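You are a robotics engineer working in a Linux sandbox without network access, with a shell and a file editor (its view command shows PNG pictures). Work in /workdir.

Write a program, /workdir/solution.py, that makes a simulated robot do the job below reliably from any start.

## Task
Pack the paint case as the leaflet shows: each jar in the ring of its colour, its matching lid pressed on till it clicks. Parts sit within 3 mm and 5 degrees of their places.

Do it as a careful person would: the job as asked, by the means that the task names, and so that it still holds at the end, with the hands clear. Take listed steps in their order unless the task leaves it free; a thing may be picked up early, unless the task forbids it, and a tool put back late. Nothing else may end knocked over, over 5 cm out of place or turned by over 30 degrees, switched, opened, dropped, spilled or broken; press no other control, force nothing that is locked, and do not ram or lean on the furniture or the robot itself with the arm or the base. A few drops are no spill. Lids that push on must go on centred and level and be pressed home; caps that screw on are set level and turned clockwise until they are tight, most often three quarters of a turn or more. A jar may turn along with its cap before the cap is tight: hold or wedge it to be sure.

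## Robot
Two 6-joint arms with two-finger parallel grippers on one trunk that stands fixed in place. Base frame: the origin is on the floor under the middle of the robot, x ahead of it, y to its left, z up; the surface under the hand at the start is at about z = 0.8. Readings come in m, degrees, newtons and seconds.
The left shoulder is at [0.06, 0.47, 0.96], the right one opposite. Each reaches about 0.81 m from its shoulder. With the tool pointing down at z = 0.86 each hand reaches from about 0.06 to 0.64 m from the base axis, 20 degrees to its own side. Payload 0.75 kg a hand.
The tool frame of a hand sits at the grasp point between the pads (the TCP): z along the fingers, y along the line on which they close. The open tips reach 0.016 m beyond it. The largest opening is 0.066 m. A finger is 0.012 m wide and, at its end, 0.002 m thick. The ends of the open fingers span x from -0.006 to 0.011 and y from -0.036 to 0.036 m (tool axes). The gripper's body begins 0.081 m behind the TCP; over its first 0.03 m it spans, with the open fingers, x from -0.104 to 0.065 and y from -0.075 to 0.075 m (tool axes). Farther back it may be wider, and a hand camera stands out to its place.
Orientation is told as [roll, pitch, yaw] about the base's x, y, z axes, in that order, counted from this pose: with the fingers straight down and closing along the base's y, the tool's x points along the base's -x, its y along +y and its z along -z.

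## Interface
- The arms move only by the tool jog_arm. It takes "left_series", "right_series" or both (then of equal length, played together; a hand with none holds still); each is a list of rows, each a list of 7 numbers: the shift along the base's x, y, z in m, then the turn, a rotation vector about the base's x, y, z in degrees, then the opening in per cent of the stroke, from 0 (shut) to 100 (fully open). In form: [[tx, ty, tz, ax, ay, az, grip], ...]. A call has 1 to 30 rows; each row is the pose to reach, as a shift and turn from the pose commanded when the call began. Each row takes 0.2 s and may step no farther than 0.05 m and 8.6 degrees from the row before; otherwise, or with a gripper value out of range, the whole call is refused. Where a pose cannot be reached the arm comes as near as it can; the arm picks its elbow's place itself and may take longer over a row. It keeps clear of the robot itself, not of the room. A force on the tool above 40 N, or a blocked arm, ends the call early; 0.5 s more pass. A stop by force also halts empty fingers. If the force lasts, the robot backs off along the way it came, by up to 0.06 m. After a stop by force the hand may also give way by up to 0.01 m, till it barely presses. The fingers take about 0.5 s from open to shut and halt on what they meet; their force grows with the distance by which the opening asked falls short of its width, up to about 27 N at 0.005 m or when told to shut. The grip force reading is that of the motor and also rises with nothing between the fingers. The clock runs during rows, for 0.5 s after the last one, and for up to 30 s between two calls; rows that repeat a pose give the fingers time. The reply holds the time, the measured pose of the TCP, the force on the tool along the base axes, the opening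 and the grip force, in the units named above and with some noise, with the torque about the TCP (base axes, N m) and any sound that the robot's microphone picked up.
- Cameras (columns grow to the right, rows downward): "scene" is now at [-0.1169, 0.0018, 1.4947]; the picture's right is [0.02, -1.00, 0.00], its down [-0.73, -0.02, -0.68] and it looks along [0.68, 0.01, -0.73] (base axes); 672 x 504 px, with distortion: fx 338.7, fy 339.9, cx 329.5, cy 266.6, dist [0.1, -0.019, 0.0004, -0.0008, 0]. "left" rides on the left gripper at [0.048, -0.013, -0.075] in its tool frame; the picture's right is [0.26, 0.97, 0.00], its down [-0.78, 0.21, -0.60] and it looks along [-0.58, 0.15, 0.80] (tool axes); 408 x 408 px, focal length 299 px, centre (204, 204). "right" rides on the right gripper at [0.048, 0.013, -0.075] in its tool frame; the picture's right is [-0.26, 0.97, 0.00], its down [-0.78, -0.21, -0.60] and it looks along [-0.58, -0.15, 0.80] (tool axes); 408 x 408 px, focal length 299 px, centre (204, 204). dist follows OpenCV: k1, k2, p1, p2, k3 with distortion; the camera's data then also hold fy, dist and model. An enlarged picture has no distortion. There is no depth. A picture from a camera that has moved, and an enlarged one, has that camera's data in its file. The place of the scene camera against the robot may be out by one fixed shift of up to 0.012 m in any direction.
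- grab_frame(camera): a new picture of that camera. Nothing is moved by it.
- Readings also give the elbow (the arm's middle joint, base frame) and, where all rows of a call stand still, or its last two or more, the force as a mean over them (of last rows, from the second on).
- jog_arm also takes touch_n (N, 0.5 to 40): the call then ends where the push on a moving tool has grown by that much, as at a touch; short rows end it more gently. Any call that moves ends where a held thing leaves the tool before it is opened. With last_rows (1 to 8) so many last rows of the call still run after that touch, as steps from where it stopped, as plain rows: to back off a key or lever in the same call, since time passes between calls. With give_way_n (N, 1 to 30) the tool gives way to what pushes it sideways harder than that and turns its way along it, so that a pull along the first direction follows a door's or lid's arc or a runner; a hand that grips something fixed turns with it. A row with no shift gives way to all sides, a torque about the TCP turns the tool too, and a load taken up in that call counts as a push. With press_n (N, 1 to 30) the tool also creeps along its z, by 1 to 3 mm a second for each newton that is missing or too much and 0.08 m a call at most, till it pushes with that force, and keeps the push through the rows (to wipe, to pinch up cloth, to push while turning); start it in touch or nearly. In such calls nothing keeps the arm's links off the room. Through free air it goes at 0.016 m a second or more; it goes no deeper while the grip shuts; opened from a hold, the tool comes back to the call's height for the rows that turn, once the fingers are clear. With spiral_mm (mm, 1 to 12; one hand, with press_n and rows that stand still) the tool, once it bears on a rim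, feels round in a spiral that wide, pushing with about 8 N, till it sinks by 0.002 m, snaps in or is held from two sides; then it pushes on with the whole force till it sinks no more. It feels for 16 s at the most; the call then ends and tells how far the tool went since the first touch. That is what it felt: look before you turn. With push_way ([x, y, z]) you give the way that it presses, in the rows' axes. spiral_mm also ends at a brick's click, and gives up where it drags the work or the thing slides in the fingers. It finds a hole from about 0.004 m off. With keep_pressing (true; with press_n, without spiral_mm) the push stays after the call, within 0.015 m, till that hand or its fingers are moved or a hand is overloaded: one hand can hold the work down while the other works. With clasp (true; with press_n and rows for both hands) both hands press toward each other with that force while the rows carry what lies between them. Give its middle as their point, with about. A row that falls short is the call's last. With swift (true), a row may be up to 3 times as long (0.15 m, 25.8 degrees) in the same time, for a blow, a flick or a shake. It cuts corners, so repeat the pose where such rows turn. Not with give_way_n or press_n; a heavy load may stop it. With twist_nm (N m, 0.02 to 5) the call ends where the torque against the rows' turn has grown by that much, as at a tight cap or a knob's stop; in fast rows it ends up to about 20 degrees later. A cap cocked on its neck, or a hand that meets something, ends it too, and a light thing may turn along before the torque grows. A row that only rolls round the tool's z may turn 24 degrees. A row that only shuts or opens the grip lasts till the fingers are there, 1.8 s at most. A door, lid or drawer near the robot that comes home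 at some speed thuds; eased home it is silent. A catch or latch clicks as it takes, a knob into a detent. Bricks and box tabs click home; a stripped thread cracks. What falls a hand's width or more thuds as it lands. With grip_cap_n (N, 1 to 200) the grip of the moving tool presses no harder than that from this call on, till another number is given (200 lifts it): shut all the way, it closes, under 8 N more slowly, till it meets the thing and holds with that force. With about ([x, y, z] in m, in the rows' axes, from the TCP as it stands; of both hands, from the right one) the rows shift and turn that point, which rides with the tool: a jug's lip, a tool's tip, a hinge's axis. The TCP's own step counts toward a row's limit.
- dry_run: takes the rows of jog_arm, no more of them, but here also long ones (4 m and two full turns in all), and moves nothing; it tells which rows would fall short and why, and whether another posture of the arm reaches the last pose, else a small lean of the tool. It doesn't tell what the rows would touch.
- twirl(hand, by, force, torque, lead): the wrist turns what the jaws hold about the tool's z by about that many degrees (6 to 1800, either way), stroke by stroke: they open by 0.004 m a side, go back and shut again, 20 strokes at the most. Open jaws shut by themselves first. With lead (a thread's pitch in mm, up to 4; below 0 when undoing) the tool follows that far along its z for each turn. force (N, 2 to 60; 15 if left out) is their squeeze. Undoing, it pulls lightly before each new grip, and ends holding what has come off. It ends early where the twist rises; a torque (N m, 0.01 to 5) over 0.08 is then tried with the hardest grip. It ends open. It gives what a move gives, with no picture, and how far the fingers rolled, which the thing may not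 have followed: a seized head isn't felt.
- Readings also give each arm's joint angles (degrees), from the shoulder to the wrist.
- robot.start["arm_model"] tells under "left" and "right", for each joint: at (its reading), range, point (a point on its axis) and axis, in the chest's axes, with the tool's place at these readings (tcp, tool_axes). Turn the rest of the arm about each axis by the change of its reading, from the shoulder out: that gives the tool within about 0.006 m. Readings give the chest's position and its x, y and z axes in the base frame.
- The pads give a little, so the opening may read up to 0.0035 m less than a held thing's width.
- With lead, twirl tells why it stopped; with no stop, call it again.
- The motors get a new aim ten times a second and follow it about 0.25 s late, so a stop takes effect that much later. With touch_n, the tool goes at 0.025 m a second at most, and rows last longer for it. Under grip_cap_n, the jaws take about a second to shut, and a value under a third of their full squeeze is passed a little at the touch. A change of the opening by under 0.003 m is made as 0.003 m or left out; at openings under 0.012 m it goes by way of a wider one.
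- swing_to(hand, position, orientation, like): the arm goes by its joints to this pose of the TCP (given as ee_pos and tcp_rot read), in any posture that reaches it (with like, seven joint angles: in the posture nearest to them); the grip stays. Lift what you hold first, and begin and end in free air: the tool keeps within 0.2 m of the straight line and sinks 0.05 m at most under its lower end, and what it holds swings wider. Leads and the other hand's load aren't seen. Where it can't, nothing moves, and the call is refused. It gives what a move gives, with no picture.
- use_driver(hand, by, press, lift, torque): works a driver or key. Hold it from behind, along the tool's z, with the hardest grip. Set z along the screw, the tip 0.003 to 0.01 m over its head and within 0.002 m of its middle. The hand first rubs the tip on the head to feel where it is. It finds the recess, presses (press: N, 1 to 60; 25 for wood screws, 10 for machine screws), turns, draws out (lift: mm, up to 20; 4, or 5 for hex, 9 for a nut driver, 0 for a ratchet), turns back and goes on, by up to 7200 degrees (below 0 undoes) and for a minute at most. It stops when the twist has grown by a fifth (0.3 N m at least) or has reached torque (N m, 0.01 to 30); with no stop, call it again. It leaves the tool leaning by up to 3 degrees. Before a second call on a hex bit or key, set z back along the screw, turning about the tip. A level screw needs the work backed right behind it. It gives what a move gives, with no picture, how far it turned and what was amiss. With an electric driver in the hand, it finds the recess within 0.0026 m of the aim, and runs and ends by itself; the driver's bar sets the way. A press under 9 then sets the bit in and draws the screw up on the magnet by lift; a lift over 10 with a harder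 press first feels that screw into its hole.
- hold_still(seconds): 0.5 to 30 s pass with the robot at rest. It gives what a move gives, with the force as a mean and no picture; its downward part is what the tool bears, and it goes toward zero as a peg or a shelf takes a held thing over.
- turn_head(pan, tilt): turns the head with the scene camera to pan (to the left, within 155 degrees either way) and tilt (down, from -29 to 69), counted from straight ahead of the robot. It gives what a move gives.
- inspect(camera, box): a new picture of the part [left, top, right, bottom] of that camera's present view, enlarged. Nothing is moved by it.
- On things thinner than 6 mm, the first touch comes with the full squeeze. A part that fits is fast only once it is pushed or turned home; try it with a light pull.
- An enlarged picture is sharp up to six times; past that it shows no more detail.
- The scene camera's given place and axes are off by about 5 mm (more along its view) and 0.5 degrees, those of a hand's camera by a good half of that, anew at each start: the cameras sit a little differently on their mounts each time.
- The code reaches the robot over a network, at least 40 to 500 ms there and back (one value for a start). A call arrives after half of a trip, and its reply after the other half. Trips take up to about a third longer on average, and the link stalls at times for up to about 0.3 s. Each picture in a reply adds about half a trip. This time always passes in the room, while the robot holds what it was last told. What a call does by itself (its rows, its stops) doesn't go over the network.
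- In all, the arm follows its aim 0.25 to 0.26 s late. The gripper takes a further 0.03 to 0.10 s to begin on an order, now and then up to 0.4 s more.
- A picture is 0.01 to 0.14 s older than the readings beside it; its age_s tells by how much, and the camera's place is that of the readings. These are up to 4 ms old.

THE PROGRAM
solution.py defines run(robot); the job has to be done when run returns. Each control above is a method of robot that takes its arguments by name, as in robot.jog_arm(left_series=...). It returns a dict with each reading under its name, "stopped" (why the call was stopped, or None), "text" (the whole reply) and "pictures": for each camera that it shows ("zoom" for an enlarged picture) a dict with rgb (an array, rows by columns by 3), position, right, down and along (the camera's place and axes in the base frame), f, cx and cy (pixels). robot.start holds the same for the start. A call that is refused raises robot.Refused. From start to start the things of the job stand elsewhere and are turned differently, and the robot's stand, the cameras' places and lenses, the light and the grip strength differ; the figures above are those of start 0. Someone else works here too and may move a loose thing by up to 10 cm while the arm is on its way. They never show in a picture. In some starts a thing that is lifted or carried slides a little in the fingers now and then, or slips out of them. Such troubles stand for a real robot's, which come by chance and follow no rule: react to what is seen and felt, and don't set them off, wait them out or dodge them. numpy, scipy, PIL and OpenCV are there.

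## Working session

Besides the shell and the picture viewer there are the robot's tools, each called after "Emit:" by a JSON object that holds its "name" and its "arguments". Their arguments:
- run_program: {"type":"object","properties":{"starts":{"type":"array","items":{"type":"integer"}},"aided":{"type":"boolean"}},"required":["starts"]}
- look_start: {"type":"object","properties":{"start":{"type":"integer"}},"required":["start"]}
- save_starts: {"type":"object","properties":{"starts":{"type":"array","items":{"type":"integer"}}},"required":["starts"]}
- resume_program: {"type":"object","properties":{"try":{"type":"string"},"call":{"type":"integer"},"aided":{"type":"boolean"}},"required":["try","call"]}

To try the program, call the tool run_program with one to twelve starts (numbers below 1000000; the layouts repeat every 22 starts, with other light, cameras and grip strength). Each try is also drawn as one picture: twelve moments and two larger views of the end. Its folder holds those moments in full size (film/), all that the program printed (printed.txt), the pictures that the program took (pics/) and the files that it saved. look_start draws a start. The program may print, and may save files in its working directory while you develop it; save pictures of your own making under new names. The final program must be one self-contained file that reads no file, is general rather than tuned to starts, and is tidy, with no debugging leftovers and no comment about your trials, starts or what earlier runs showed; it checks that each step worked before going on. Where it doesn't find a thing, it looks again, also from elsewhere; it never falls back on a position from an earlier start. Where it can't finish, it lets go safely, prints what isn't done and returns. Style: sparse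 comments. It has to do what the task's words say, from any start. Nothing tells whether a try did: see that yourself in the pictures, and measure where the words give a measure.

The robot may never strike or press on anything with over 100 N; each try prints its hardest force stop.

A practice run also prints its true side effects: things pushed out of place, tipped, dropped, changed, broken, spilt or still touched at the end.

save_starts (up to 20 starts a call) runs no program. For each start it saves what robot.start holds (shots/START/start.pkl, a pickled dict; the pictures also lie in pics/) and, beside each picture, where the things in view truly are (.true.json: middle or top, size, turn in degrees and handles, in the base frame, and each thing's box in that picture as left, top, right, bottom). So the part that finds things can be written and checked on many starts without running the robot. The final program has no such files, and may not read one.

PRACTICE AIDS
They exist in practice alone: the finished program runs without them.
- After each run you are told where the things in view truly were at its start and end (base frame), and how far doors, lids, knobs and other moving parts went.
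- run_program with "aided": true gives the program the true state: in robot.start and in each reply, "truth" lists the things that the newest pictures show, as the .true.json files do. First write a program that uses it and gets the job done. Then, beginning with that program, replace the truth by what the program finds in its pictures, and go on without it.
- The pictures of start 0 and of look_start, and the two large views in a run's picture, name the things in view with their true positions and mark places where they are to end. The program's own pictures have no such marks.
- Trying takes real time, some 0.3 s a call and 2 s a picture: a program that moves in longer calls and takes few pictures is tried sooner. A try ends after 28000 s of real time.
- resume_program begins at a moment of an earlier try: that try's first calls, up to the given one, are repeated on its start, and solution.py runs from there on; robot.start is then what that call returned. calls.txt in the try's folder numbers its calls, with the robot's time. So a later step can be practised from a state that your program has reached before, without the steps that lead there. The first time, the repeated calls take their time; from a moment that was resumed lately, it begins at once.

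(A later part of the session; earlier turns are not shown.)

```bash
cd /workdir && cat src/j_job.py
```

```text
# ---------------------------------------------------------------- the job

STEPS = [['pale divider'], ['dark divider'], ['muller'], ['bottle'], ['cup'], ['soap'],
         [c + ' jar' for c in RINGS], [c + ' lid' for c in RINGS]]
LID_SEAT = 37
# Heights above its place at which a part can catch on the way down, in mm.
CATCHES = {'pale divider': [RIM - FLOOR], 'dark divider': [40, RIM - FLOOR, 20], 'tool': [40],
           'jar': [INSERT - FLOOR], 'lid': [46 - LID_SEAT]}


class Lost(Trouble):
    """A thing is not where it was believed to be."""


class Packer(Cell):
    def __init__(self, robot):
        super().__init__(robot)
        self.route, self.closed, self.rng = None, set(), np.random.default_rng(1)

    def jar_of(self, thing):
        return [self.things[thing.name.replace('lid', 'jar')]] if thing.kind == 'lid' else []

    def goal(self, thing):
        """Where a thing belongs. A lid goes by its jar, once that stands in the case."""
        case, word = self.case.pose, thing.name.split()[0]
        if thing.kind == 'divider':
            return case @ pose(rz(np.pi / 2 * (word == 'dark')), np.array([CROSSING, 0, FLOOR]) * MM)
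        place = np.r_[BAYS.get(word) or RINGS[word], FLOOR + LID_SEAT * (thing.kind == 'lid')] * MM
        for jar in self.jar_of(thing):
            if jar.holder is self.case:
                place[:2] = carry(jar.value, UP * 42 * MM)[:2]
        return case @ pose(None, place)

    def misfit(self, thing):
        """How far a thing is from its place: sideways, upward and in angle."""
        E = inv(self.goal(thing)) @ thing.pose
        shift = carry(E, thing.shape.middle) - thing.shape.middle
        yaw = wrap(heading(E[:, 0]) * thing.turns) / max(thing.turns, 1)
        return np.hypot(*shift[:2]), shift[2], np.hypot(tilt(E), yaw)

    def placed(self, thing):
        if thing in self.closed:
            return True
        if not thing.known or thing.holder in self.arms:
            return False
        aside, above, askew = self.misfit(thing)
        if thing.kind == 'lid':
            return aside < 3 * MM and above < 6 * MM and askew < 9 * DEG
        return aside < 2.3 * MM and abs(above) < 2.3 * MM and askew < 3.6 * DEG

    def done(self, thing):
        return thing in self.closed if thing.kind == 'lid' else self.placed(thing)

    # ------------------------------------------------------------ looking

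    def begin(self):
        for arm in self.arms:
            self.calibrate(Picture(self.robot.start['pictures'][arm.name], arm))
            self.park(arm)
        for tilt_down in (50, 56, 44):
            self.aim_head(0, tilt_down)
            self.take_stock(self.panorama())
            if self.case.known:
                break
        else:
            raise Trouble('the case was not found')
        for arm in self.arms:
            self.get_bearings(arm)

    def aim_head(self, pan, tilt_down):
        self.robot.turn_head(pan=pan, tilt=tilt_down)
        self.overview = self.robot.grab_frame(camera='scene')['pictures']['scene']
        self.head.reset(camera_pose(self.overview), spread(8 * MM, .4 * DEG))

    def get_bearings(self, arm):
        """Learns the errors of an arm from views of the case."""
        sightings = 0
        for yaw in (15, 65, 40, -10, 90):
            pic = self.view(arm, carry(self.case.pose, np.array([-40 + 20 * arm.side, 0, INSERT]) * MM), arm.side * yaw * DEG)
            sightings += bool(self.observe(pic, self.case)[0])
            if sightings == 2:
                return self.park(arm)
        raise Trouble(f'the {arm.name} camera does not show the case')

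    def seek(self, thing):
        """Looks for a thing from above, then with the hands' cameras along the table."""
        self.take_stock(self.panorama())
        spots = [] if thing.last is None else [np.r_[thing.last, TABLE]]
        spots += [carry(self.case.pose, np.array([u, v, 0])) for u in (-.27, .25, -.42, .38, 0) for v in (-.06, .07)]
        for spot in spots:
            arm = self.arms[int(spot[1] < 0)]
            if thing.known or arm.load:
                break
            self.park(self.arms[int(spot[1] >= 0)])
            self.search(self.view(arm, spot, arm.side * 20 * DEG), thing)

    def look(self, arm, thing, scene=True):
        """Checks the case and a thing in or over it, with the hand's camera and from above."""
        things = [self.case] + [jar for jar in self.jar_of(thing) if thing.holder is arm] + [thing]
        self.case.loosen([.2 * MM, .2 * MM, 0], [0, 0, .05 * DEG])
        if thing.holder is arm:
            thing.fade(1, self.slip(thing) * .1 ** 2)
        verdicts = [self.observe(self.hand_picture(arm), *things)]
        if scene or not all(verdicts[0]):
            verdicts.append(self.observe(self.scene_picture(thing.pose[:3, 3], .11), *things))
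        for k in (0, -1):
            if not any(v[k] for v in verdicts):
                raise Lost(f'the {things[k].name} is not where it was')

    # ------------------------------------------------------------ taking

    def plan(self, thing, fresh=True):
        terrain = self.terrain(thing, *[jar for jar in self.jar_of(thing)])
        stops = [(self.goal(thing), 0)]
        route = Route(self.arms, thing, stops, terrain)
        cost = route.next_stop(thing.holder)[0] if thing.holder in self.arms else route.start()[0]
        if cost > RELAY + 1:
            fallen = thing.holder not in self.arms and tilt(thing.pose) > 40 * DEG
            if fallen and fresh:
                self.take_stock(self.panorama())
            route = Route(self.arms, thing, stops + self.spare_spots(thing, terrain, fallen), terrain)
        return route

    def spare_spots(self, thing, terrain, lying):
        """Poses on free wood in which a thing can be set down for a while, each with its cost."""
        if thing.kind == 'divider':
            return []
        reach = thing.shape.hi[0] + (12 if lying else 8) * MM
        u, v = np.mgrid[-.5:.51:.02, -.135:.1:.015].reshape(2, -1)
        outside = (abs(u) > .17 + reach) | (abs(v) > .085 + reach)
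        rim = reach * np.array([rz(a)[0] for a in np.arange(12) * np.pi / 6])
        free = [(self.roughness(X[:2], reach + 6 * MM) + 2 * (terrain.far[terrain.cell(X + rim)] > 0).mean(), X[:2])
                for X in carry(self.case.pose, np.c_[u, v, 0 * u][outside]) if not terrain.wide[terrain.cell(X + rim)].any()]
        spots = []
        for rough, xy in sorted(free, key=lambda f: f[0]):
            if rough < 1 and all(np.linalg.norm(xy - other) > 45 * MM for _, other in spots):
                spots.append((rough, xy))
        turns = [rz(heading(self.case.pose[:, 0]) + k * np.pi / 6) for k in range(3 if thing.turns else 1)]
        turns += [rz(k * np.pi / 4) @ ry(np.pi / 2) for k in range(8 * lying)]
        return [(resting(thing.shape, R, xy, TABLE), RELAY + rough) for rough, xy in spots[:30] for R in turns]

    def sight_for_grasp(self, arm, thing, number):
        """Sees a thing with the hand's camera and gives the tool's pose for a grasp of it."""
        pic = self.hand_picture(arm)
        near = [t for t in self.known(thing) if t.grips and not t.holder and gap(t.pose, thing.pose)[0] < .075]
        thing.loosen(1 * MM, 1 * DEG)
        if not self.observe(pic, thing, *near)[0]:
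            thing.forget()
            raise Lost(f'the {thing.name} is not where it was')
        B = thing.pose
        if tilt(B) < 6 * DEG:
            middle = pose(None, thing.shape.middle)
            thing.value = thing.value @ middle @ pose(aligning(UP, B[2, :3])) @ inv(middle)
        costs, tools = rate(arm, thing, thing.pose, TAKE, self.terrain(thing, *self.jar_of(thing)))
        turns = np.array([gap(T, arm.pose)[1] for T in tools[number]])
        spin = np.argmin(costs[number] + 3 * turns)
        if costs[number, spin] > NEVER or turns[spin] > 45 * DEG:
            raise Trouble(f'the {thing.name} has to be taken in another way')
        return tools[number, spin]

    def fetch(self, thing):
        self.route = self.plan(thing)
        if not thing.known:
            return
        cost, arm, number = self.route.start()
        grasp = thing.grips[number]
        note(self, 'fetch', thing, arm, cost, grasp)
        if cost > NEVER:
            raise Lost(f'the {thing.name} is out of reach')
        self.park(self.arms[arm is self.arms[0]])
        costs, tools = rate(arm, thing, thing.pose, TAKE, self.route.terrain)
        arm.grip = min(grasp.width + 2 * TAKE, OPEN)
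        self.hover(arm, backed(tools[number, costs[number].argmin()], 60 * MM))
        arm.straight(backed(self.sight_for_grasp(arm, thing, number), 28 * MM))
        T = self.sight_for_grasp(arm, thing, number)
        for short in (18, 6):
            arm.straight(backed(T, short * MM), 5 * MM)
        arm.straight(T, 2 * MM, free=False)
        note(self, 'grasp', thing, arm, T)
        arm.squeeze(grasp.width - 10 * MM)
        if abs(arm.width + 1.2 * MM - grasp.width) > 3 * MM:
            arm.squeeze(grasp.width + 2 * TAKE)
            thing.loosen(3 * MM, 5 * DEG)
            raise Trouble(f'the fingers did not close well on the {thing.name}')
        thing.put(T @ inv(grasp.tool), spread(1 * MM, 1.2 * DEG), arm)
        arm.load, arm.hold = thing, arm.width
        arm.anchor(arm.slack)
        arm.straight(raised(arm.pose, 45 * MM), 5 * MM)
        self.check_hold(arm)
        thing.fade(1, self.slip(thing) * .3 ** 2)
        self.observe(self.hand_picture(arm), thing)

    def check_hold(self, arm):
        thing = arm.load
        if arm.width < arm.hold - min(6 * MM, arm.hold * .6):
            thing.forget()
            arm.load = None
            raise Lost(f'the {thing.name} has slipped from the fingers')

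    # ------------------------------------------------------------ putting

    def deliver(self, arm):
        thing = arm.load
        cost, stop, spin = self.route.next_stop(arm)
        if cost > NEVER or stop == 0 and cost > RELAY + 2:
            self.route = self.plan(thing)
            cost, stop, spin = self.route.next_stop(arm)
        note(self, 'deliver', thing, arm, cost, stop)
        if cost > NEVER:
            raise Trouble(f'there is no way to put the {thing.name} down')
        if stop == 0:
            self.insert(arm, lambda: self.goal(thing) @ spin)
        else:
            self.set_down(arm, self.route.stops[stop][0] @ spin)

    def carry_to(self, arm, B, step=2.5 * MM, free=False):
        """Moves the held thing straight to a pose; returns how far above that it stays."""
        arm.straight(B @ inv(arm.load.value), step, free)
        self.check_hold(arm)
        return arm.load.pose[2, 3] - B[2, 3]

    def arrive(self, arm, B):
        arm.follow(arm.run_up(B @ inv(arm.load.value), -UP, 8 * MM))
        self.check_hold(arm)

    def set_down(self, arm, B):
        thing = arm.load
        self.travel(arm, raised(B, 30 * MM) @ inv(thing.value))
        self.check_hold(arm)
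        self.observe(self.hand_picture(arm), self.case, thing)
        self.observe(self.scene_picture(thing.pose[:3, 3], .11), thing)
        self.arrive(arm, raised(B, 15 * MM))
        for height in (BOARD - 4 * MM, -2.5 * MM, -6 * MM):
            if self.carry_to(arm, raised(B, height)) > 2 * MM:
                break
        self.release(arm, None)
        if not self.observe(self.hand_picture(arm), thing)[0]:
            thing.forget()

    def insert(self, arm, place):
        thing = arm.load
        catches = np.array(CATCHES.get(thing.name) or CATCHES[thing.kind]) * MM
        self.travel(arm, raised(place(), catches[0] + 14 * MM) @ inv(thing.value))
        self.check_hold(arm)
        self.look(arm, thing)
        arm.clicked = False
        for attempt in range(12):
            self.arrive(arm, raised(place(), catches[0] + 4 * MM))
            if thing.kind == 'divider' or attempt % 2 == 0:
                self.look(arm, thing)
            offset = np.r_[self.rng.normal(0, min(attempt, 4) * .17 * MM, 2), 0]
            if self.enter(arm, lambda height: shifted(raised(place(), height), offset), catches):
                break
            self.carry_to(arm, raised(thing.pose, catches[0] + 6 * MM + place()[2, 3] - thing.pose[2, 3]), 4 * MM)
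        else:
            raise Trouble(f'the {thing.name} does not go in')
        if thing.kind == 'lid':
            self.press(arm, lambda: self.misfit(thing)[1])
        else:
            self.sink(arm, place)
        self.release(arm, self.case)
        if thing.kind == 'lid' and arm.clicked:
            self.closed.add(thing)
        self.look(arm, thing, scene=False)
        note(self, 'placed', thing, arm)

    def enter(self, arm, place, catches):
        """Lowers the held thing gently past each edge on which it can catch; tells if it got by them all."""
        thing = arm.load
        self.arrive(arm, place(catches[0] + 3 * MM))
        note(self, 'ready', thing, arm)
        for catch in catches:
            if thing.pose[2, 3] > place(catch + 7 * MM)[2, 3]:
                self.carry_to(arm, place(catch + 3 * MM), free=True)
            stuck = self.carry_to(arm, place(catch - 3.5 * MM)) > 2 * MM
            note(self, 'peck', thing, arm, catch, stuck)
            if stuck and not arm.clicked:
                return False
            if thing.kind == 'divider' and catch < 30 * MM:
                thing.fade(1, self.slip(thing) * .2 ** 2)
                self.look(arm, thing)
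                ends = carry(thing.pose, np.outer([-1, 1], [thing.shape.hi[0], 0, 0]))[:, 2] - place(catch)[2, 3]
                note(self, 'ends', thing, arm, ends)
                if ends.max() > -1 * MM:
                    return False
        return True

    def sink(self, arm, place):
        """Lowers the held thing onto the case's floor."""
        thing = arm.load
        while (height := thing.pose[2, 3] - place()[2, 3]) > 6 * MM:
            if self.carry_to(arm, raised(place(), max(height - 14 * MM, 3 * MM)), 3 * MM) > 4 * MM:
                raise Trouble(f'the {thing.name} is caught on the way down')
            if thing.kind == 'tool':
                arm.anchor(arm.slack)
        for depth in (2, 4, 6):
            if self.carry_to(arm, raised(place(), -depth * MM)) > 1.2 * MM:
                break
        note(self, 'sunk', thing, arm)

    def press(self, arm, above):
        """Pushes a lid straight down, harder and harder until it clicks, and eases off again."""
        start, lead = arm.pose, arm.aim - arm.slack - arm.q
        lead, relaxed = 0 * lead, arm.give(1)
        for force in range(3, 42, 4):
            if arm.clicked or above() < -3.5 * MM:
                break
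            upright = arm.solve(raised(start, arm.pose[2, 3] - start[2, 3]))[0]
            lead += .6 * (upright - arm.q)
            aim = upright + lead + arm.give(force)
            reply = arm.jog([(arm.aim + aim) / 2, aim])
            note(self, 'press', arm.load, arm, force, above(), start, reply)
            if reply['stopped']:
                return
        aim = arm.q + relaxed
        arm.jog([arm.aim + (aim - arm.aim) * k / 3 for k in (1, 2, 3)])
        arm.slack = relaxed

    def press_home(self, lid):
        """Presses a lid that lies on its jar with the shut fingertips."""
        top = carry(lid.pose, UP * lid.shape.hi[2])
        turns = [pointing(yaw, lean) for yaw in np.arange(24) * np.pi / 12 for lean in np.arange(5) * 11 * DEG]
        tools = np.array([pose(R, top - R @ FINGERTIP) for R in turns])
        terrain = self.terrain(lid, *self.jar_of(lid))
        costs = np.array([ease(arm, tools, 0, terrain, TABLE) for arm in self.arms])
        a, k = np.unravel_index(costs.argmin(), costs.shape)
        arm, R = self.arms[a], turns[k]
        self.park(self.arms[1 - a])
        arm.grip = 0
        self.hover(arm, raised(tools[k], 25 * MM))
        self.look(arm, lid)
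        T = pose(R, carry(lid.pose, UP * lid.shape.hi[2]) - R @ FINGERTIP)
        for _ in range(2):
            arm.follow(arm.run_up(raised(T, 5 * MM), -UP, 8 * MM))
        arm.clicked = False
        arm.straight(raised(T, -1 * MM), 2 * MM, free=False)
        self.press(arm, lambda: arm.pose[2, 3] - T[2, 3] + 4 * MM)
        arm.straight(raised(arm.pose, 30 * MM), 6 * MM)
        self.look(arm, lid)
        note(self, 'pressed', lid, arm)
        if arm.clicked:
            self.closed.add(lid)

    def release(self, arm, holder):
        thing = arm.load
        thing.put(thing.pose, spread(1 * MM, 1.5 * DEG), holder)
        arm.load = None
        arm.squeeze(arm.width + 2 * LET_GO + 1.5 * MM)
        arm.anchor(arm.slack)
        arm.straight(raised(backed(arm.pose, 20 * MM), 30 * MM), 6 * MM)

    # ------------------------------------------------------------ the whole

    def recover(self, trouble):
        """Gets the hands clear after a step that went wrong, and looks at the table again if need be."""
        print(trouble)
        lost = isinstance(trouble, Lost)
        for arm in self.arms:
            try:
                if arm.pose[2, 3] < TABLE + .12:
                    arm.anchor(0 * arm.slack)
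                    arm.straight(raised(arm.pose, 50 * MM), 6 * MM)
                if arm.load:
                    self.check_hold(arm)
            except Trouble:
                lost = True
        if lost:
            self.take_stock(self.panorama())

    def pack(self, thing):
        troubles = 0
        for _ in range(16):
            try:
                if self.done(thing) or troubles > 5:
                    break
                if thing.holder in self.arms:
                    self.deliver(thing.holder)
                elif not thing.known:
                    troubles += 1
                    self.seek(thing)
                elif self.placed(thing):
                    troubles += 1
                    self.press_home(thing)
                else:
                    self.fetch(thing)
            except Trouble as trouble:
                troubles += 1
                self.recover(trouble)

    def easiest(self, things):
        """Of things that may go in any order: one with room around it, far places first."""
        def rank(thing):
            if not thing.known:
                return 2, 0
            cost = Route(self.arms, thing, [(self.goal(thing), 0)], self.terrain(thing, *self.jar_of(thing)))
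            picks = min(rate(arm, thing, thing.pose, TAKE, cost.terrain)[0].min() for arm in self.arms)
            return int(picks > CROWDED or tilt(thing.pose) > 40 * DEG), -cost.held.min()
        return min(things, key=rank) if len(things) > 1 else things[0]

    def pack_all(self):
        for step in STEPS:
            things = [self.things[name] for name in step]
            things = [t for t in things if all(self.done(jar) for jar in self.jar_of(t))]
            while things := [t for t in things if not self.done(t)]:
                thing = self.easiest(things)
                self.pack(thing)
                things.remove(thing)
                if thing.holder in self.arms or thing.kind == 'divider' and not self.done(thing):
                    return

    def undone(self):
        return [name for step in STEPS for name in step if not self.done(self.things[name])]


def run(robot):
    packer = Packer(robot)
    try:
        packer.begin()
        packer.pack_all()
    except Trouble as trouble:
        print(trouble)
    for arm in packer.arms:
        packer.park(arm)
    print('Not done: ' + ', '.join(packer.undone()) if packer.undone() else 'The case is packed.')
```

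```bash
cd /workdir && cat src/i_cell.py src/h_plan.py
```

```text
# ---------------------------------------------------------------- looking and moving

def grasps(*rows):
    return [Grasp(*row, lean) for row in rows for lean in LEANS]


def rest_doubt(T, shift):
    """How well the pose of a thing is known that has been seen resting, upright or not."""
    lean = (1.5 if tilt(T) < 5 * DEG else 9) * DEG
    A = adjoint(pose(T[:3, :3].T))
    return A @ spread([shift, shift, 4 * MM], [lean, lean, 5 * DEG]) @ A.T


class Cell:
    """The robot and what it knows of the table."""

    def __init__(self, robot):
        self.robot, self.belief = robot, Belief()
        self.arms = [Arm(robot, name, self.belief) for name in ('left', 'right')]
        self.head = Part(self.belief, np.eye(4), spread(8 * MM, .4 * DEG))
        self.overview, self.map, self.things = None, None, {}
        self.case = self.add('case', case_shape())
        self.add('mill', mill_shape())
        self.add('rack', rack_shape())
        self.add('muller', muller_shape(), 0, grasps((0, 58, 28.4, 0)))
        self.add('bottle', bottle_shape(), 0, grasps((0, 76, 21.6, 0), (0, 40, 42.6, 1)))
        self.add('soap', soap_shape(), 4, grasps((0, 48, 42, 0), (0, 32, 42, .5)))
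        self.add('cup', cup_shape(), 0, grasps((0, 48, 45.6, 0), (0, 32, 45, .5)))
        for name, length, paint in (('dark divider', 141, 'walnut'), ('pale divider', 125, 'birch')):
            self.add(name, divider_shape(length, paint, paint == 'birch'), 2,
                     grasps((37.5 - length / 2, 28, 6, 0), (-18, 28, 6, .4), (25, 28, 6, .8)))
        colours = sorted(RINGS, key=lambda c: c in ('white', 'black'))
        for colour in colours:
            self.add(colour + ' jar', jar_shape(colour), 0, grasps((0, 27, 36, 0), (0, 31, 36, .3)))
        for colour in colours:
            self.add(colour + ' lid', lid_shape(colour), 0, grasps((0, 6.5, 38, 0), (0, 8, 38, .2), (0, 9.5, 38, .6)))

    def add(self, name, *details):
        self.things[name] = Thing(self.belief, name, *details)
        return self.things[name]

    def known(self, but=None):
        return [t for t in self.things.values() if t.known and t is not but]

    def terrain(self, *but):
        return Terrain([carry(t.pose, t.shape.cloud) for t in self.known() if t.holder not in self.arms and t not in but])

    def eye(self, pic):
        return pic.arm.mount.after(pic.arm.frame()) if pic.arm else self.head.after(self.belief.origin())

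    def hand_picture(self, arm):
        arm.flex.loosen(.2 * MM, .03 * DEG)
        return Picture(self.robot.grab_frame(camera=arm.name)['pictures'][arm.name], arm)

    def pixel(self, X):
        """Where points lie in the scene camera's whole, distorted picture."""
        view, X = self.overview, carry(inv(self.head.value), np.atleast_2d(X))
        K = np.array([[view['f'], 0, view['cx']], [0, view.get('fy', view['f']), view['cy']], [0, 0, 1]])
        return cv2.projectPoints(X, np.zeros(3), np.zeros(3), K, np.array(view.get('dist', [0.0] * 5)))[0][:, 0]

    def zoom(self, uv):
        size = np.array(self.overview['rgb'].shape[1::-1])
        half = size / 2 * np.clip((np.ptp(uv, axis=0) / size).max(), 1 / 6, 1)
        middle = np.clip((uv.min(0) + uv.max(0)) / 2, half, size - half)
        return self.robot.inspect(camera='scene', box=np.r_[middle - half, middle + half].tolist())['pictures']['zoom']

    def scene_picture(self, point, reach):
        return Picture(self.zoom(self.pixel(point + reach * np.array([[.7, 0, 0], [-.7, 0, 0], [0, 1, 0], [0, -1, 0]]))))

    def hands(self, pic):
        return [screen for arm in self.arms for screen in arm.screens(arm is pic.arm)]

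    def sight(self, pic, thing, T):
        back = inv(self.eye(pic)[0])
        screens = [(shape, back @ S, slack) for shape, S, slack in self.hands(pic)]
        centre = carry(T, thing.shape.middle)
        for other in self.known(thing):
            S = back @ other.pose
            X = carry(S, other.shape.middle)
            aside = np.linalg.norm(X - centre * np.clip(X @ centre / (centre @ centre), 0, 1))
            if aside < thing.shape.radius + other.shape.radius:
                near = other is self.case or other.holder is thing or thing.holder is other.holder is self.case
                screens.append((other.shape, S, .3 * MM if near else -.7 * MM))
        return Sight(pic, thing.shape, back[:3, 2], screens)

    def observe(self, pic, *things):
        """Refines things in a picture. For each: True if it is there, False if not, None if it is out of sight."""
        verdicts = []
        for thing in things:
            T, H, S = self.belief.relate(self.eye(pic), thing.frame())
            sight = self.sight(pic, thing, T)
            if sight.outline(T)[0][:, 11].sum() < 8:
                verdicts.append(None)
                continue
            d, info, share = sight.locate(T, S)
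            odd = d @ np.linalg.solve(S, d) > 20
            if share < .72 or odd:
                slip = self.slip(thing)
                wide = sight.locate(T, S + slip)
                if wide[2] > share + (-.03 if odd else .12) and sight.painted(T @ twist(wide[0])) > .3:
                    thing.fade(1, slip)
                    S, (d, info, share) = S + slip, wide
            there = share > .7 or share > .3 and sight.painted(T @ twist(d)) > .28
            if there:
                blur, depth = .12 * MM / thing.shape.radius, np.r_[inv(T)[:3, 3], 0, 0, 0]
                self.belief.learn(H, S, d, info, spread(.12 * MM, blur) + 3 * blur ** 2 * np.outer(depth, depth))
            trace(self, pic, thing, sight, T, d, S, share, there)
            verdicts.append(there)
        return verdicts

    def slip(self, thing):
        """How far a thing may have been shifted unnoticed and still be recognised."""
        if thing.holder in self.arms:
            A = adjoint(inv(thing.value) @ pose(None, PINCH))
            return A @ spread(np.array([3, .5, 4]) * MM, np.array([2, 9, 2]) * DEG) @ A.T
        return spread(4 * MM, 6 * DEG) if thing.grips else spread([5 * MM, 5 * MM, 0], [0, 0, 1.5 * DEG])

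    def taken(self, pic, but):
        """At half size, the parts of a picture that show known things."""
        mask, back = np.zeros(pic.hsv[::2, ::2].shape[:2], np.float32), inv(self.eye(pic)[0])
        for other in self.known(but):
            X = carry(back @ other.pose, other.shape.cloud)
            if other.grips and X[:, 2].min() > .02:
                cv2.fillConvexPoly(mask, cv2.convexHull((pic.project(X) / 2).astype(np.int32)), 1)
        return mask

    def search(self, pic, thing):
        """Looks for a thing all over a picture."""
        eye, shape, case = self.eye(pic)[0], thing.shape, self.case.pose
        u, v = np.mgrid[-.63:.64:.07, -.14:.15 if thing.grips else .3:.07].reshape(2, -1)
        places = carry(case, np.c_[u, v, 0 * u])[:, :2]
        search = Search(pic, eye, shape, self.taken(pic, thing), self.straying(thing))
        found = []
        for B in search.candidates(places, *postures(thing, heading(case[:, 0]))):
            T, cov = inv(eye) @ B, rest_doubt(B, 2 * MM)
            sight = self.sight(pic, thing, T)
            d, _, share = sight.locate(T, cov, np.inf)
            T = T @ twist(d)
            shown = len(sight.outline(T, 9999)[0]) / max(len(search.sight.outline(T, 9999)[0]), 1)
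            merit = share * sight.painted(T) ** .5 * shown ** .25 * (1 - .5 * shape.round * sight.spilt(T)) - .03 * tilt(B) ** .5
            found.append((merit - .3 * self.clashes(thing, eye @ T) - search.stray(B), eye @ T))
        merit, B = max(found, key=lambda f: f[0], default=(0, None))
        trace_search(self, thing, found)
        if merit > (.42 if thing.grips else .25):
            thing.put(B, rest_doubt(B, 3 * MM))
            thing.known = bool(self.observe(pic, thing)[0])
        return thing.known

    def straying(self, thing):
        """How unlikely a place is for a thing: it is expected where it was, or else near its like."""
        like = [t.pose[:2, 3] for t in self.known(thing) if t.kind == thing.kind and not t.holder]
        near = [thing.last] if thing.last is not None else like if thing.grips else []
        reach = .06 if thing.kind == 'divider' else .15
        return lambda B: min((.2 * ramp(np.linalg.norm(B[:2, 3] - xy), reach, 3 * reach) for xy in near), default=0)

    def clashes(self, thing, B):
        X = carry(B, thing.shape.middle)
        return any((abs(carry(inv(t.pose), X) - t.shape.middle) < (t.shape.hi - t.shape.lo) / 2).all()
                   for t in self.known(thing))

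    def panorama(self):
        """The whole table in one sharp picture."""
        for arm in self.arms:
            self.park(arm)
        width = self.overview['rgb'].shape[1]
        far, near = self.pixel([(.78, 0, TABLE + .05), (.2, 0, TABLE)])[:, 1]
        us, vs = np.linspace(18, width - 18, 5), np.linspace(far, near, 3)
        return Picture(stitch([self.zoom(np.array([[us[i] - 4, vs[k] - 4], [us[i + 1] + 4, vs[k + 1] + 4]]))
                               for i in range(4) for k in range(2)]))

    def take_stock(self, pic):
        """Checks the known things in a picture of the table and looks for the others."""
        self.map = pic
        self.case.loosen([1 * MM, 1 * MM, 0], [0, 0, .3 * DEG])
        if not (self.case.known and self.observe(pic, self.case)[0]):
            self.case.put(find_rings(pic, self.eye(pic)[0]), spread([8 * MM, 8 * MM, .3 * MM], [.001, .001, .03]))
            self.case.known = bool(self.observe(pic, self.case)[0])
        if not self.case.known:
            return
        for thing in self.known(self.case):
            if not thing.holder and self.observe(pic, thing)[0] is False:
                thing.forget()
        for thing in 2 * list(self.things.values()):
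            if not thing.known:
                self.search(pic, thing)

    def calibrate(self, pic):
        """Finds where a hand's camera sits from the open fingers in its picture."""
        arm = pic.arm
        T, H, S = self.belief.relate(self.eye(pic), arm.frame())
        sight = Sight(pic, finger_shape(arm.width), self.eye(pic)[0][2, :3])
        d, info, share = sight.locate(T, S, np.inf)
        if share > .4:
            self.belief.learn(H, S, d, info, spread(.3 * MM, .1 * DEG))

    def travel(self, arm, T):
        """Takes the hand over everything to a pose."""
        A, terrain = arm.pose, self.terrain()
        P = hand_points(max(arm.width, arm.grip))
        if arm.load:
            P = np.vstack([P, carry(arm.load.value, arm.load.shape.cloud[::3])])
        for rise in np.arange(0, .2, .015):
            z = min(A[2, 3], T[2, 3]) + rise
            A2, T2 = raised(A, max(z - A[2, 3], 0)), raised(T, max(z - T[2, 3], 0))
            qa, qb = arm.solve(A2)[0], arm.solve(T2)[0]
            n = int(np.ceil(max(gap(A2, T2)[0] / .028, abs(qb - qa).max() / (6 * DEG)))) + 2
            s = np.arange(1, n + 1) / n
            across = [qa + (qb - qa) * k for k in s - .1 * np.sin(2 * np.pi * s)]
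            X = np.array([carry(arm.at(q), P) for q in [qa] + across])
            if terrain.shortfall(X) < -14 * MM:
                break
        up = arm.line(A, A2, .02) if A2[2, 3] > A[2, 3] else []
        down = arm.line(T2, T, .015) if T2[2, 3] > T[2, 3] else []
        arm.follow(up + across + down)

    def hover(self, arm, T):
        """Takes the empty hand to a pose, or as far above it as is safe."""
        short = self.terrain().shortfall(carry(T, hand_points(arm.grip)))
        self.travel(arm, raised(T, max(short + 10 * MM, 0)))

    def view(self, arm, point, yaw):
        """A picture of a point by a hand's camera, if possible with the hand turned to yaw."""
        yaws = np.arange(-180, 180, 15) * DEG
        sight = carry(arm.mount.value, UP * .27)
        T = np.array([pose(R, point - R @ sight) for lean in (0, 12, 24) for R in (pointing(a, lean * DEG) for a in yaws)])
        self.hover(arm, T[np.argmin(strain(arm, T) + np.tile(wrap(yaws - yaw) ** 2, 3))])
        return self.hand_picture(arm)

    def roughness(self, xy, radius):
        """How little a spot looked like bare, level wood in the last picture of the table, from 0 to 1."""
        offsets = np.mgrid[-1:1:21j, -1:1:21j].reshape(2, -1).T
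        P = xy + offsets[np.hypot(*offsets.T) <= 1] * radius
        uv = self.map.project(carry(inv(self.head.value), np.c_[P, np.full(len(P), Search.GROUND)]))
        hsv = self.map.colour(uv)
        dark, bright = np.percentile(hsv[:, 2], [3, 97])
        return max(ramp(dark / (bright + 1e-6), .82, .62), ramp(likeness(hsv, PAINT['wood']).mean(), .9, .7))

    def park(self, arm):
        home = pose(pointing(0), (.3, -.5 * arm.side, 1.12))
        if gap(arm.pose, home)[0] > .05:
            self.travel(arm, home)


# ---------------------------------------------------------------- planning

NEVER, CROWDED, RELAY = 1e3, 6, 3
TAKE, LET_GO = 6 * MM, 4 * MM
LEANS = np.array([0] + [sign * a for a in (8, 16, 24, 32, 40, 48, 56, 70, 80, 90, 100, 112) for sign in (1, -1)]) * DEG


class Terrain:
    """The heights of what stands on the table, widened by three margins."""
    CELL, CORNER, CELLS = 2 * MM, np.array([0, -.9]), np.array([480, 900])

    def __init__(self, clouds):
        z = np.zeros(self.CELLS, np.float32)
        for X in clouds:
            np.maximum.at(z, self.cell(X), X[:, 2])
        self.tight, self.wide, self.far = (
            cv2.dilate(z, cv2.getStructuringElement(cv2.MORPH_ELLIPSE if n > 3 else cv2.MORPH_RECT, (n, n)))
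            for n in (3, 9, 25))

    def cell(self, X):
        return tuple(np.moveaxis(np.clip(((X[..., :2] - self.CORNER) / self.CELL).astype(int), 0, self.CELLS - 1), -1, 0))

    def shortfall(self, X):
        """How much higher these points would have to be to clear all that stands near them."""
        return (np.maximum(self.far[self.cell(X)], TABLE + .03) - X[..., 2]).max()

    def cost(self, T, width, ground):
        """How badly the gripper crowds things at these poses."""
        P = hand_points(width)
        X = P @ T[:, :3, :3].transpose(0, 2, 1) + T[:, None, :3, 3]
        cell, z, body = self.cell(X), X[..., 2], P[:, 2] < -.065
        hard = np.where(body, self.wide[cell] + 3 * MM, self.tight[cell]) - z
        soft = np.where(body, self.far[cell] + 12 * MM, self.wide[cell] + 2 * MM) - z
        low = (ground + np.where(body, 12 * MM, 1 * MM) - z).max(1)
        return (ramp(soft.max(1), 0, 10 * MM) * 1.5 + ramp(low, -1.5 * MM, 0) * .3 + (low > 0) * NEVER
                + (hard.max(1) > 0) * (CROWDED + 1000 * hard.max(1)))


def strain(arm, T):
    """How awkward these tool poses are for an arm."""
    q, span = arm.solve(T)
    inside = ((q > RANGES[:, 0] + 5 * DEG) & (q < RANGES[:, 1] - 5 * DEG)).all(-1)
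    ok = inside & (span < STRETCH - .002) & (span > .22) & (q[..., 4] > 10 * DEG) & (abs(q[..., 3]) < 130 * DEG)
    lean = np.arccos(np.clip(-T[..., 2, 2], -1, 1))
    return (NEVER * ~ok + 1.5 * ramp(span, .545, STRETCH) ** 2 + 2 * ramp(q[..., 4], 35 * DEG, 10 * DEG) ** 2
            + .3 * (q[..., 5] / np.pi) ** 2 + (q[..., 5] / np.pi) ** 8 + .4 * (lean / (30 * DEG)) ** 2)


def backed(T, distance):
    return shifted(T, -T[..., :3, 2] * distance)


def spins(thing):
    n = thing.turns or 36
    return np.array([pose(rz(2 * np.pi * k / n)) for k in range(n)])


def levelled(thing, B):
    """A round thing's pose, turned about its axis so that its y lies level."""
    return B if thing.turns or tilt(B) < DEG else B @ pose(rz(heading(B[2])))


def ground_under(thing, B):
    """How high the wood beside a resting thing may be: one that leans does so on a board's edge."""
    return carry(B, thing.shape.cloud)[:, 2].min() + (BOARD - MM if tilt(B) > 7 * DEG else 0)


class Grasp:
    """A way to hold a thing, but for a turn about the thing's axis."""

    def __init__(self, along, height, width, penalty, lean):
        R = pointing(0, lean)
        self.tool = pose(R, np.array([along, 0, height]) * MM - R @ PINCH)
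        self.width = width * MM
        self.cost = penalty + .3 * min(abs(lean) / (30 * DEG), 2) ** 2


def ease(arm, T, opening, terrain, ground):
    """The cost of bringing the gripper to each of these poses."""
    cost = np.maximum(strain(arm, T), strain(arm, raised(backed(T, 25 * MM), 20 * MM)) - .5) + 3 * T[..., 2, 1] ** 2
    ok = cost < NEVER
    if ok.any():
        cost[ok] += terrain.cost(T[ok], min(opening, OPEN), ground)
    return cost


def rate(arm, thing, B, margin, terrain):
    """The cost of each grasp, in each of its spins, of a thing that rests at B; and the tool's poses."""
    tools = levelled(thing, B) @ spins(thing) @ np.array([g.tool for g in thing.grips])[:, None]
    widths, costs = np.array([g.width for g in thing.grips]), np.zeros(tools.shape[:2])
    for width in set(widths):
        costs[widths == width] = ease(arm, tools[widths == width], width + 2 * margin, terrain, ground_under(thing, B))
    return costs, tools


class Route:
    """The cheapest way for a thing to the first of some stops; at the others it may be set down and taken anew."""

    def __init__(self, arms, thing, stops, terrain):
        self.arms, self.thing, self.stops, self.terrain = arms, thing, stops, terrain
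        self.own = np.array([g.cost for g in thing.grips])
        rates = np.array([[rate(arm, thing, B, LET_GO, terrain)[0].min(1) for arm in arms] for B, _ in stops])
        tolls = np.array([toll for _, toll in stops])
        self.resting = np.where(np.arange(len(stops)) == 0, 0, np.inf)
        for _ in range(4):
            self.held = (rates + self.resting[:, None, None]).min(0)
            self.resting[1:] = (tolls + (rates + self.own + self.held).min((1, 2)))[1:]

    def start(self):
        """The cost of the whole way from where the thing rests, the arm that takes it and the grasp's number."""
        total = self.own + self.held + [rate(arm, self.thing, self.thing.pose, TAKE, self.terrain)[0].min(1)
                                        for arm in self.arms]
        a, g = np.unravel_index(total.argmin(), total.shape)
        return total.min(), self.arms[a], g

    def next_stop(self, arm):
        """For the thing as it is held: the cost of the rest of the way, the stop's number and the spin."""
        thing = self.thing
        total = np.array([value + ease(arm, B @ spins(thing) @ inv(thing.value), arm.width + 2 * LET_GO,
                                       self.terrain, ground_under(thing, B) - 1.5 * MM)
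                          for (B, _), value in zip(self.stops, self.resting)])
        stop, spin = np.unravel_index(total.argmin(), total.shape)
        return total.min(), stop, spins(thing)[spin]
```

```bash
cd /workdir && cat src/f_arm.py src/e_belief.py src/g_find.py
```

```text
# ---------------------------------------------------------------- arms

DOWN = np.diag([-1.0, 1.0, -1.0])
RANGES = np.array([(-175, 175), (-104, 70), (2, 178), (-175, 175), (-105, 126), (-175, 175)]) * DEG
UPPER, FORE, WRIST = np.hypot(.06, .3), .3, .1997
CROOK = np.arctan2(.06, .3)
STRETCH = .597
OPEN = .066
STIFFNESS = np.array([43, 265, 227, 22, 37, 10])
FLEX = spread(.4 * MM, .2 * DEG)


def pointing(yaw, lean=0.0):
    return rz(yaw) @ ry(-lean) @ DOWN


def chain(side, q):
    """The frames of the six joints and the tool's."""
    steps = ((rz(side * q[0]), (.06, -.47 * side, .96)), (ry(q[1]), (0, 0, 0)), (ry(q[2]), (.06, 0, .3)),
             (rz(side * q[3]), (0, 0, FORE)), (ry(q[4]), (0, 0, 0)), (rz(side * q[5]), (0, 0, 0)),
             (None, (0, 0, WRIST)))
    return list(itertools.accumulate((pose(*step) for step in steps), np.matmul))


def solve(side, T):
    """Joint angles for tool poses, elbow up and wrist bent down, and the span from shoulder to wrist."""
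    R = T[..., :3, :3]
    x, y, h = np.moveaxis(T[..., :3, 3] - WRIST * R[..., 2] - (.06, -.47 * side, .96), -1, 0)
    waist, span = np.arctan2(y, x), np.sqrt(x ** 2 + y ** 2 + h ** 2)
    reach = np.minimum(span, STRETCH + .006)
    bend = np.arccos(np.clip((reach ** 2 - UPPER ** 2 - FORE ** 2) / (2 * UPPER * FORE), -1, 1))
    upper = np.arccos(np.clip(h / reach, -1, 1)) - np.arctan2(FORE * np.sin(bend), UPPER + FORE * np.cos(bend))
    cw, sw, cp, sp = np.cos(waist), np.sin(waist), np.cos(upper + bend), np.sin(upper + bend)
    back = np.stack([cw * cp, sw * cp, -sp, -sw, cw, 0 * cw, cw * sp, sw * sp, cp], -1).reshape(R.shape)
    M = back @ R
    return np.stack([side * waist, upper - CROOK, bend + CROOK, side * np.arctan2(M[..., 1, 2], M[..., 0, 2]),
                     np.arccos(np.clip(M[..., 2, 2], -1, 1)), side * np.arctan2(M[..., 2, 1], -M[..., 2, 0])], -1), span


class Arm:
    """One arm. Joint angles are as read; poses are where the tool is believed truly to be."""

    def __init__(self, robot, name, belief):
        self.robot, self.name, self.belief = robot, name, belief
        self.side = -1 if name == 'left' else 1
        self.base = Part(belief, np.eye(4), spread(1 * MM, .1 * DEG))
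        self.errors = Part(belief, np.eye(4), spread(1.5 * DEG, 1.5 * DEG))
        self.flex = Part(belief, np.eye(4), FLEX)
        self.q, self.width, self.grip = None, OPEN, OPEN
        self.load, self.hold, self.clicked = None, None, False
        self.read(robot.start)
        self.given_mount = inv(chain(self.side, self.q)[-1]) @ camera_pose(robot.start['pictures'][name])
        self.mount = Part(belief, self.given_mount, spread(np.array([2, 2, 4]) * MM, .3 * DEG))
        self.band = np.array([.1, .7, .45, .25, .18, .07]) * DEG
        self.slack, self.aim = np.zeros(6), self.q

    def read(self, reply):
        roll, pitch, yaw = np.array(reply[self.name + '_tcp_rot']) * DEG
        self.width = reply[self.name + '_width']
        self.clicked |= any(sound in reply.get('text', '') for sound in ('snap', 'click'))
        self.note(pose(rz(yaw) @ ry(pitch) @ rx(roll) @ DOWN, reply[self.name + '_ee_pos']))

    def note(self, reading):
        q = solve(self.side, reading)[0]
        if self.q is not None:
            moved = np.linalg.norm(q - self.q) / DEG
            keep = np.exp(-moved / 40)
            self.flex.value = twist(untwist(self.flex.value) * keep)
            self.flex.fade(keep, FLEX * (1 - keep ** 2))
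            self.errors.loosen(.008 * DEG * moved ** .5, .008 * DEG * moved ** .5)
        self.q = q

    def links(self, q):
        return [self.base.value @ F for F in chain(self.side, q + untwist(self.errors.value))]

    def at(self, q):
        return self.links(q)[-1] @ self.flex.value

    @property
    def pose(self):
        return self.at(self.q)

    def frame(self):
        *joints, T = self.links(self.q)
        J = self.base.after(self.belief.origin())[1]
        axes = np.array([F[:3, 1] if i in (1, 2, 4) else F[:3, 2] * self.side for i, F in enumerate(joints)])
        J[:, self.errors.span] = np.c_[np.cross([F[:3, 3] for F in joints], axes), axes].T
        return self.flex.after((T, J))

    def solve(self, T):
        q, span = solve(self.side, inv(self.base.value) @ T @ inv(self.flex.value))
        return q - untwist(self.errors.value), span

    def line(self, A, B, step):
        n = int(np.ceil(max(gap(A, B)[0] / step, gap(A, B)[1] / (200 * step), 1)))
        return list(self.solve(np.array([between(A, B, (k + 1) / n) for k in range(n)]))[0])

    def jog(self, aims, **options):
        """Commands joint angles, a row each; returns the reply of the last call made."""
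        reply = None
        for first in range(0, len(aims), 30):
            start, rows = chain(self.side, self.aim)[-1], []
            for q in aims[first:first + 30]:
                T = chain(self.side, q)[-1]
                rows.append(np.r_[T[:3, 3] - start[:3, 3], rotvec(T[:3, :3] @ start[:3, :3].T) / DEG,
                                  np.clip(100 * self.grip / OPEN, 0, 100)].tolist())
                self.aim = q
            reply = self.robot.jog_arm(**{self.name + '_series': rows}, **options)
            self.read(reply)
            if reply['stopped']:
                self.anchor(0 * self.slack)
                break
        return reply

    def anchor(self, slack):
        self.slack, self.aim = slack, self.q + slack

    def follow(self, path, free=True):
        """Leads the joints along a path, each ahead by its friction. In free air, a miss is put down to the aim."""
        aims, last = [], self.aim - self.slack
        before = self.aim
        for q in path:
            self.slack = np.clip(self.slack + 8 * (q - last), -self.band, self.band)
            shift, turn = gap(*(chain(self.side, a)[-1] for a in (before, q + self.slack)))
            n = int(np.ceil(max(shift / .042, turn / (7.5 * DEG), 1)))
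            aims += [before + (q + self.slack - before) * (k + 1) / n for k in range(n)]
            last, before = q, aims[-1]
        reply = self.jog(aims)
        if reply['stopped']:
            raise Trouble(f'the {self.name} arm was stopped: {reply["stopped"]}')
        if free:
            self.anchor(self.slack)
        return reply

    def straight(self, T, step=10 * MM, free=True):
        return self.follow(self.line(self.at(self.aim - self.slack), T, step), free)

    def run_up(self, T, way, length):
        """A path to a pose along a way, which draws back first so that each joint arrives from a known side."""
        start = shifted(T, -way * length)
        first, q = self.solve(start)[0], self.solve(T)[0]
        sign = np.where(q - first + [0, .1 * DEG, 0, 0, 0, 0] < 0, -1, 1)
        back = first - sign * np.array([.3, .25, .3, .6, .6, .6]) * DEG
        return [back, back, first] + self.line(start, T, max(2.5 * MM, length / 6))

    def give(self, force):
        """How far the joints' aims must lead for the tool to press straight down with this force."""
        J = self.frame()[1][:, self.errors.span]
        torque = -force * (J[:3] + np.cross(J[3:].T, carry(self.pose, PINCH)).T)[2]
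        return torque / STIFFNESS + np.clip(4 * torque / STIFFNESS, -self.band, self.band)

    def squeeze(self, width):
        self.grip = np.clip(width, 0, OPEN)
        return self.jog([self.aim] * 2)

    def screens(self, own):
        """The shapes by which the arm hides things, from its own camera or from another."""
        links, T = self.links(self.q), self.pose
        bones = [pose(aligning(UP, unit(links[i + 1][:3, 3] - links[i][:3, 3])), links[i][:3, 3]) for i in (1, 2)]
        return [(finger_shape(self.width), T, -.8 * MM)] + (
            [] if own else [(HAND_SHAPE, T, -3 * MM)] + [(LINK_SHAPE, B, 0) for B in bones])


# ---------------------------------------------------------------- what is believed

class Belief:
    """One Kalman filter over the errors of the cameras, the arms and the things, six numbers each."""
    SIZE = 6 * 32

    def __init__(self):
        self.P = np.zeros((self.SIZE, self.SIZE))
        self.parts = []

    def origin(self):
        return np.eye(4), np.zeros((6, self.SIZE))

    def relate(self, eye, body):
        """The pose of one frame in another, and how its twist depends on the errors."""
        H = adjoint(inv(body[0])) @ (body[1] - eye[1])
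        return inv(eye[0]) @ body[0], H, H @ self.P @ H.T + 1e-12 * np.eye(6)

    def learn(self, H, S, d, info, floor):
        blur = np.linalg.inv(np.eye(6) + info @ floor)
        prior = np.linalg.inv(S)
        after = np.linalg.inv(prior + blur @ info)
        K = self.P @ H.T @ prior
        change = K @ after @ blur @ (prior + info) @ d
        self.P -= K @ (S - after) @ K.T
        self.P = (self.P + self.P.T) / 2
        for part in self.parts:
            part.value = part.value @ twist(change[part.span])


class Part:
    """An uncertain pose within a belief. A frame is a pose with its Jacobian."""

    def __init__(self, belief, value, cov):
        self.belief, self.span = belief, slice(6 * len(belief.parts), 6 * len(belief.parts) + 6)
        belief.parts.append(self)
        self.value = None
        self.reset(value, cov)

    def fade(self, keep, cov):
        P = self.belief.P
        P[self.span] *= keep
        P[:, self.span] *= keep
        P[self.span, self.span] += cov

    def reset(self, value, cov):
        self.value = value
        self.fade(0, cov)

    def loosen(self, shift, turn):
        self.fade(1, spread(shift, turn))

    def after(self, frame):
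        T, J = frame[0] @ self.value, frame[1].copy()
        J[:, self.span] += adjoint(T)
        return T, J


class Thing(Part):
    """A loose thing. Its pose is kept relative to its holder: a hand, the case, or nothing."""

    def __init__(self, belief, name, shape, turns=0, grips=()):
        super().__init__(belief, None, np.zeros((6, 6)))
        self.name, self.shape, self.grips, self.turns = name, shape, grips, turns
        self.kind = name.split()[-1] if ' ' in name else 'tool' if grips else name
        self.value, self.holder, self.known, self.last = np.eye(4), None, False, None

    def frame(self):
        return self.after(self.holder.frame() if self.holder else self.belief.origin())

    @property
    def pose(self):
        return (self.holder.pose if self.holder else np.eye(4)) @ self.value

    def put(self, T, cov, holder=None):
        self.holder, self.known = holder, True
        self.reset(inv(holder.pose) @ T if holder else T, cov)

    def forget(self):
        self.last, self.holder, self.known = self.pose[:2, 3], None, False


# ---------------------------------------------------------------- finding things

def find_rings(pic, eye):
    """The pose of the case that best puts its six rings on rings of their colours."""
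    step = 3 * MM
    x, y = np.meshgrid(np.arange(.15, .8, step), np.arange(-.6, .6, step), indexing='ij')
    hsv = pic.colour(pic.project(carry(inv(eye), np.stack([x, y, 0 * x + TABLE + INSERT * MM], -1))))
    ring = abs(np.hypot(*np.mgrid[-10:11, -10:11]) * step - 22 * MM) < 3 * MM
    kernel = ring / ring.sum() - ~ring / (~ring).sum()
    maps = {c: cv2.filter2D(likeness(hsv, PAINT[c]), -1, kernel) for c in RINGS}
    found = []
    for yaw in np.arange(0, 360, 2) * DEG:
        total = sum(np.roll(maps[c], -np.rint(rz(yaw)[:2, :2] @ at * MM / step).astype(int), (0, 1))
                    for c, at in RINGS.items())
        found.append((total.max(), yaw, total.argmax()))
    _, yaw, k = max(found)
    return pose(rz(yaw), (x.flat[k], y.flat[k], TABLE))


def postures(thing, yaw):
    """The ways in which a thing may rest, the upright ones first."""
    step = 8 * MM / thing.shape.radius
    if not thing.grips:
        return [rz(yaw + a) for a in ([0] if thing.shape.round else np.arange(-3, 4) * step)], []
    turns = np.arange(0, 2 * np.pi / thing.turns, step) if thing.turns else [0]
    fallen = [] if thing.turns == 2 else [(20, 6), (52, 8), (90, 12)]
    return [rz(a) for a in turns], [rz(2 * np.pi * k / n) @ rx(lean * DEG) @ rz(a) for lean, n in fallen
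                                    for k in range(n) for a in (turns if lean < 45 else [0])]


def resting(shape, R, xy, ground):
    """The pose of a shape turned by R, with its middle over xy and its lowest point on the ground."""
    return pose(R, np.r_[xy - (R @ shape.middle)[:2], ground - (shape.cloud @ R[2]).min()])


class Search:
    """Slides templates of a shape over a picture, in which what is accounted for counts little."""
    GROUND = TABLE + BOARD / 2

    def __init__(self, pic, eye, shape, taken, stray):
        self.pic, self.eye, self.shape, self.stray = pic, eye, shape, stray
        paints = [cv2.GaussianBlur(likeness(pic.hsv[::2, ::2], p), (0, 0), 1) for p in shape.paints]
        self.maps = np.array([np.where(taken, .28, m) for m in paints] + [np.where(taken, .15, m) for m in pic.ridges])
        self.sight = Sight(pic, shape, eye[2, :3])

    def seeds(self, places):
        """The places around which there is enough of the shape's paint."""
        paint = self.maps[np.bincount(np.searchsorted(self.shape.paints, self.shape.patches[:, 6])).argmax()]
        paint = cv2.dilate(cv2.GaussianBlur(paint, (0, 0), 5), np.ones((51, 51), np.uint8))
        X = carry(inv(self.eye), np.c_[places, np.full(len(places), self.GROUND + self.shape.middle[2])])
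        uv = self.pic.project(X)
        return places[self.pic.holds(uv) & (X[:, 2] > .05) & (sample(paint, uv / 2) > .3)]

    def match(self, R, xy, reach):
        """The best score of a posture within reach of a place, and its pose."""
        pic, shape = self.pic, self.shape
        T = inv(self.eye) @ resting(shape, R, xy, self.GROUND)
        E, edge, normal = self.sight.outline(T, 90)
        skin, paint, weight = self.sight.skin(T, 70)
        if len(E) < 20 or len(skin) < 10:
            return 0.0, self.eye @ T
        outer = (E[:, 10] == OUTSIDE) * E[:, 11] * np.isin(E[:, 9], shape.paints)
        way = np.rint(np.arctan2(normal[:, 1], normal[:, 0]) * 8 / np.pi).astype(int) % 8
        layer = np.r_[np.searchsorted(shape.paints, np.r_[paint, E[:, 9] * (outer > 0)]), len(shape.paints) + way]
        weight = np.r_[weight / weight.sum(), -.5 * outer / (outer.sum() + 1e-9), 2.5 * E[:, 11] / E[:, 11].sum()]
        centre = carry(T, shape.middle)
        n = int(reach * pic.f / centre[2] / 4) + 1
        steps = np.arange(-n, n + 1) * 2
        j, i = (np.clip(np.rint(v / 2).astype(int)[:, None] + steps, 0, size - 1)
                for v, size in zip(np.r_[skin, edge + normal * 6, edge].T, self.maps.shape[:0:-1]))
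        score = np.tensordot(weight, self.maps[layer[:, None, None], i[:, :, None], j[:, None]], 1)
        row, column = np.unravel_index(score.argmax(), score.shape)
        ray = self.eye[:3, :3] @ pic.ray(pic.project(centre) + 2 * steps[[column, row]])
        way = self.eye[:3, :3] @ centre
        B = shifted(self.eye @ T, ray * way[2] / ray[2] - way)
        return float(score.max()) - 3 * self.stray(B), B

    def candidates(self, places, upright, fallen):
        def best(Rs, xy, reach):
            return max((self.match(R, xy, reach) for R in Rs), key=lambda m: m[0])

        spots = []
        for _, T in sorted((best(upright + fallen[-12::3], xy, 44 * MM) for xy in self.seeds(places)), key=lambda m: -m[0]):
            xy = carry(T, self.shape.middle)[:2]
            if len(spots) < 5 and all(np.linalg.norm(xy - other) > 20 * MM for other in spots):
                spots.append(xy)
        spots += [xy + (dx, 0) for xy in spots[:1] for dx in (-.033, .033)]
        groups = [upright] + [list(g) for _, g in itertools.groupby(fallen, lambda R: round(R[2, 2], 2))]
        found = sorted((best(Rs, xy, 18 * MM) for xy in spots for Rs in groups), key=lambda m: -m[0])
        return [T for score, T in found[:7] if score > found[0][0] - .8]
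```

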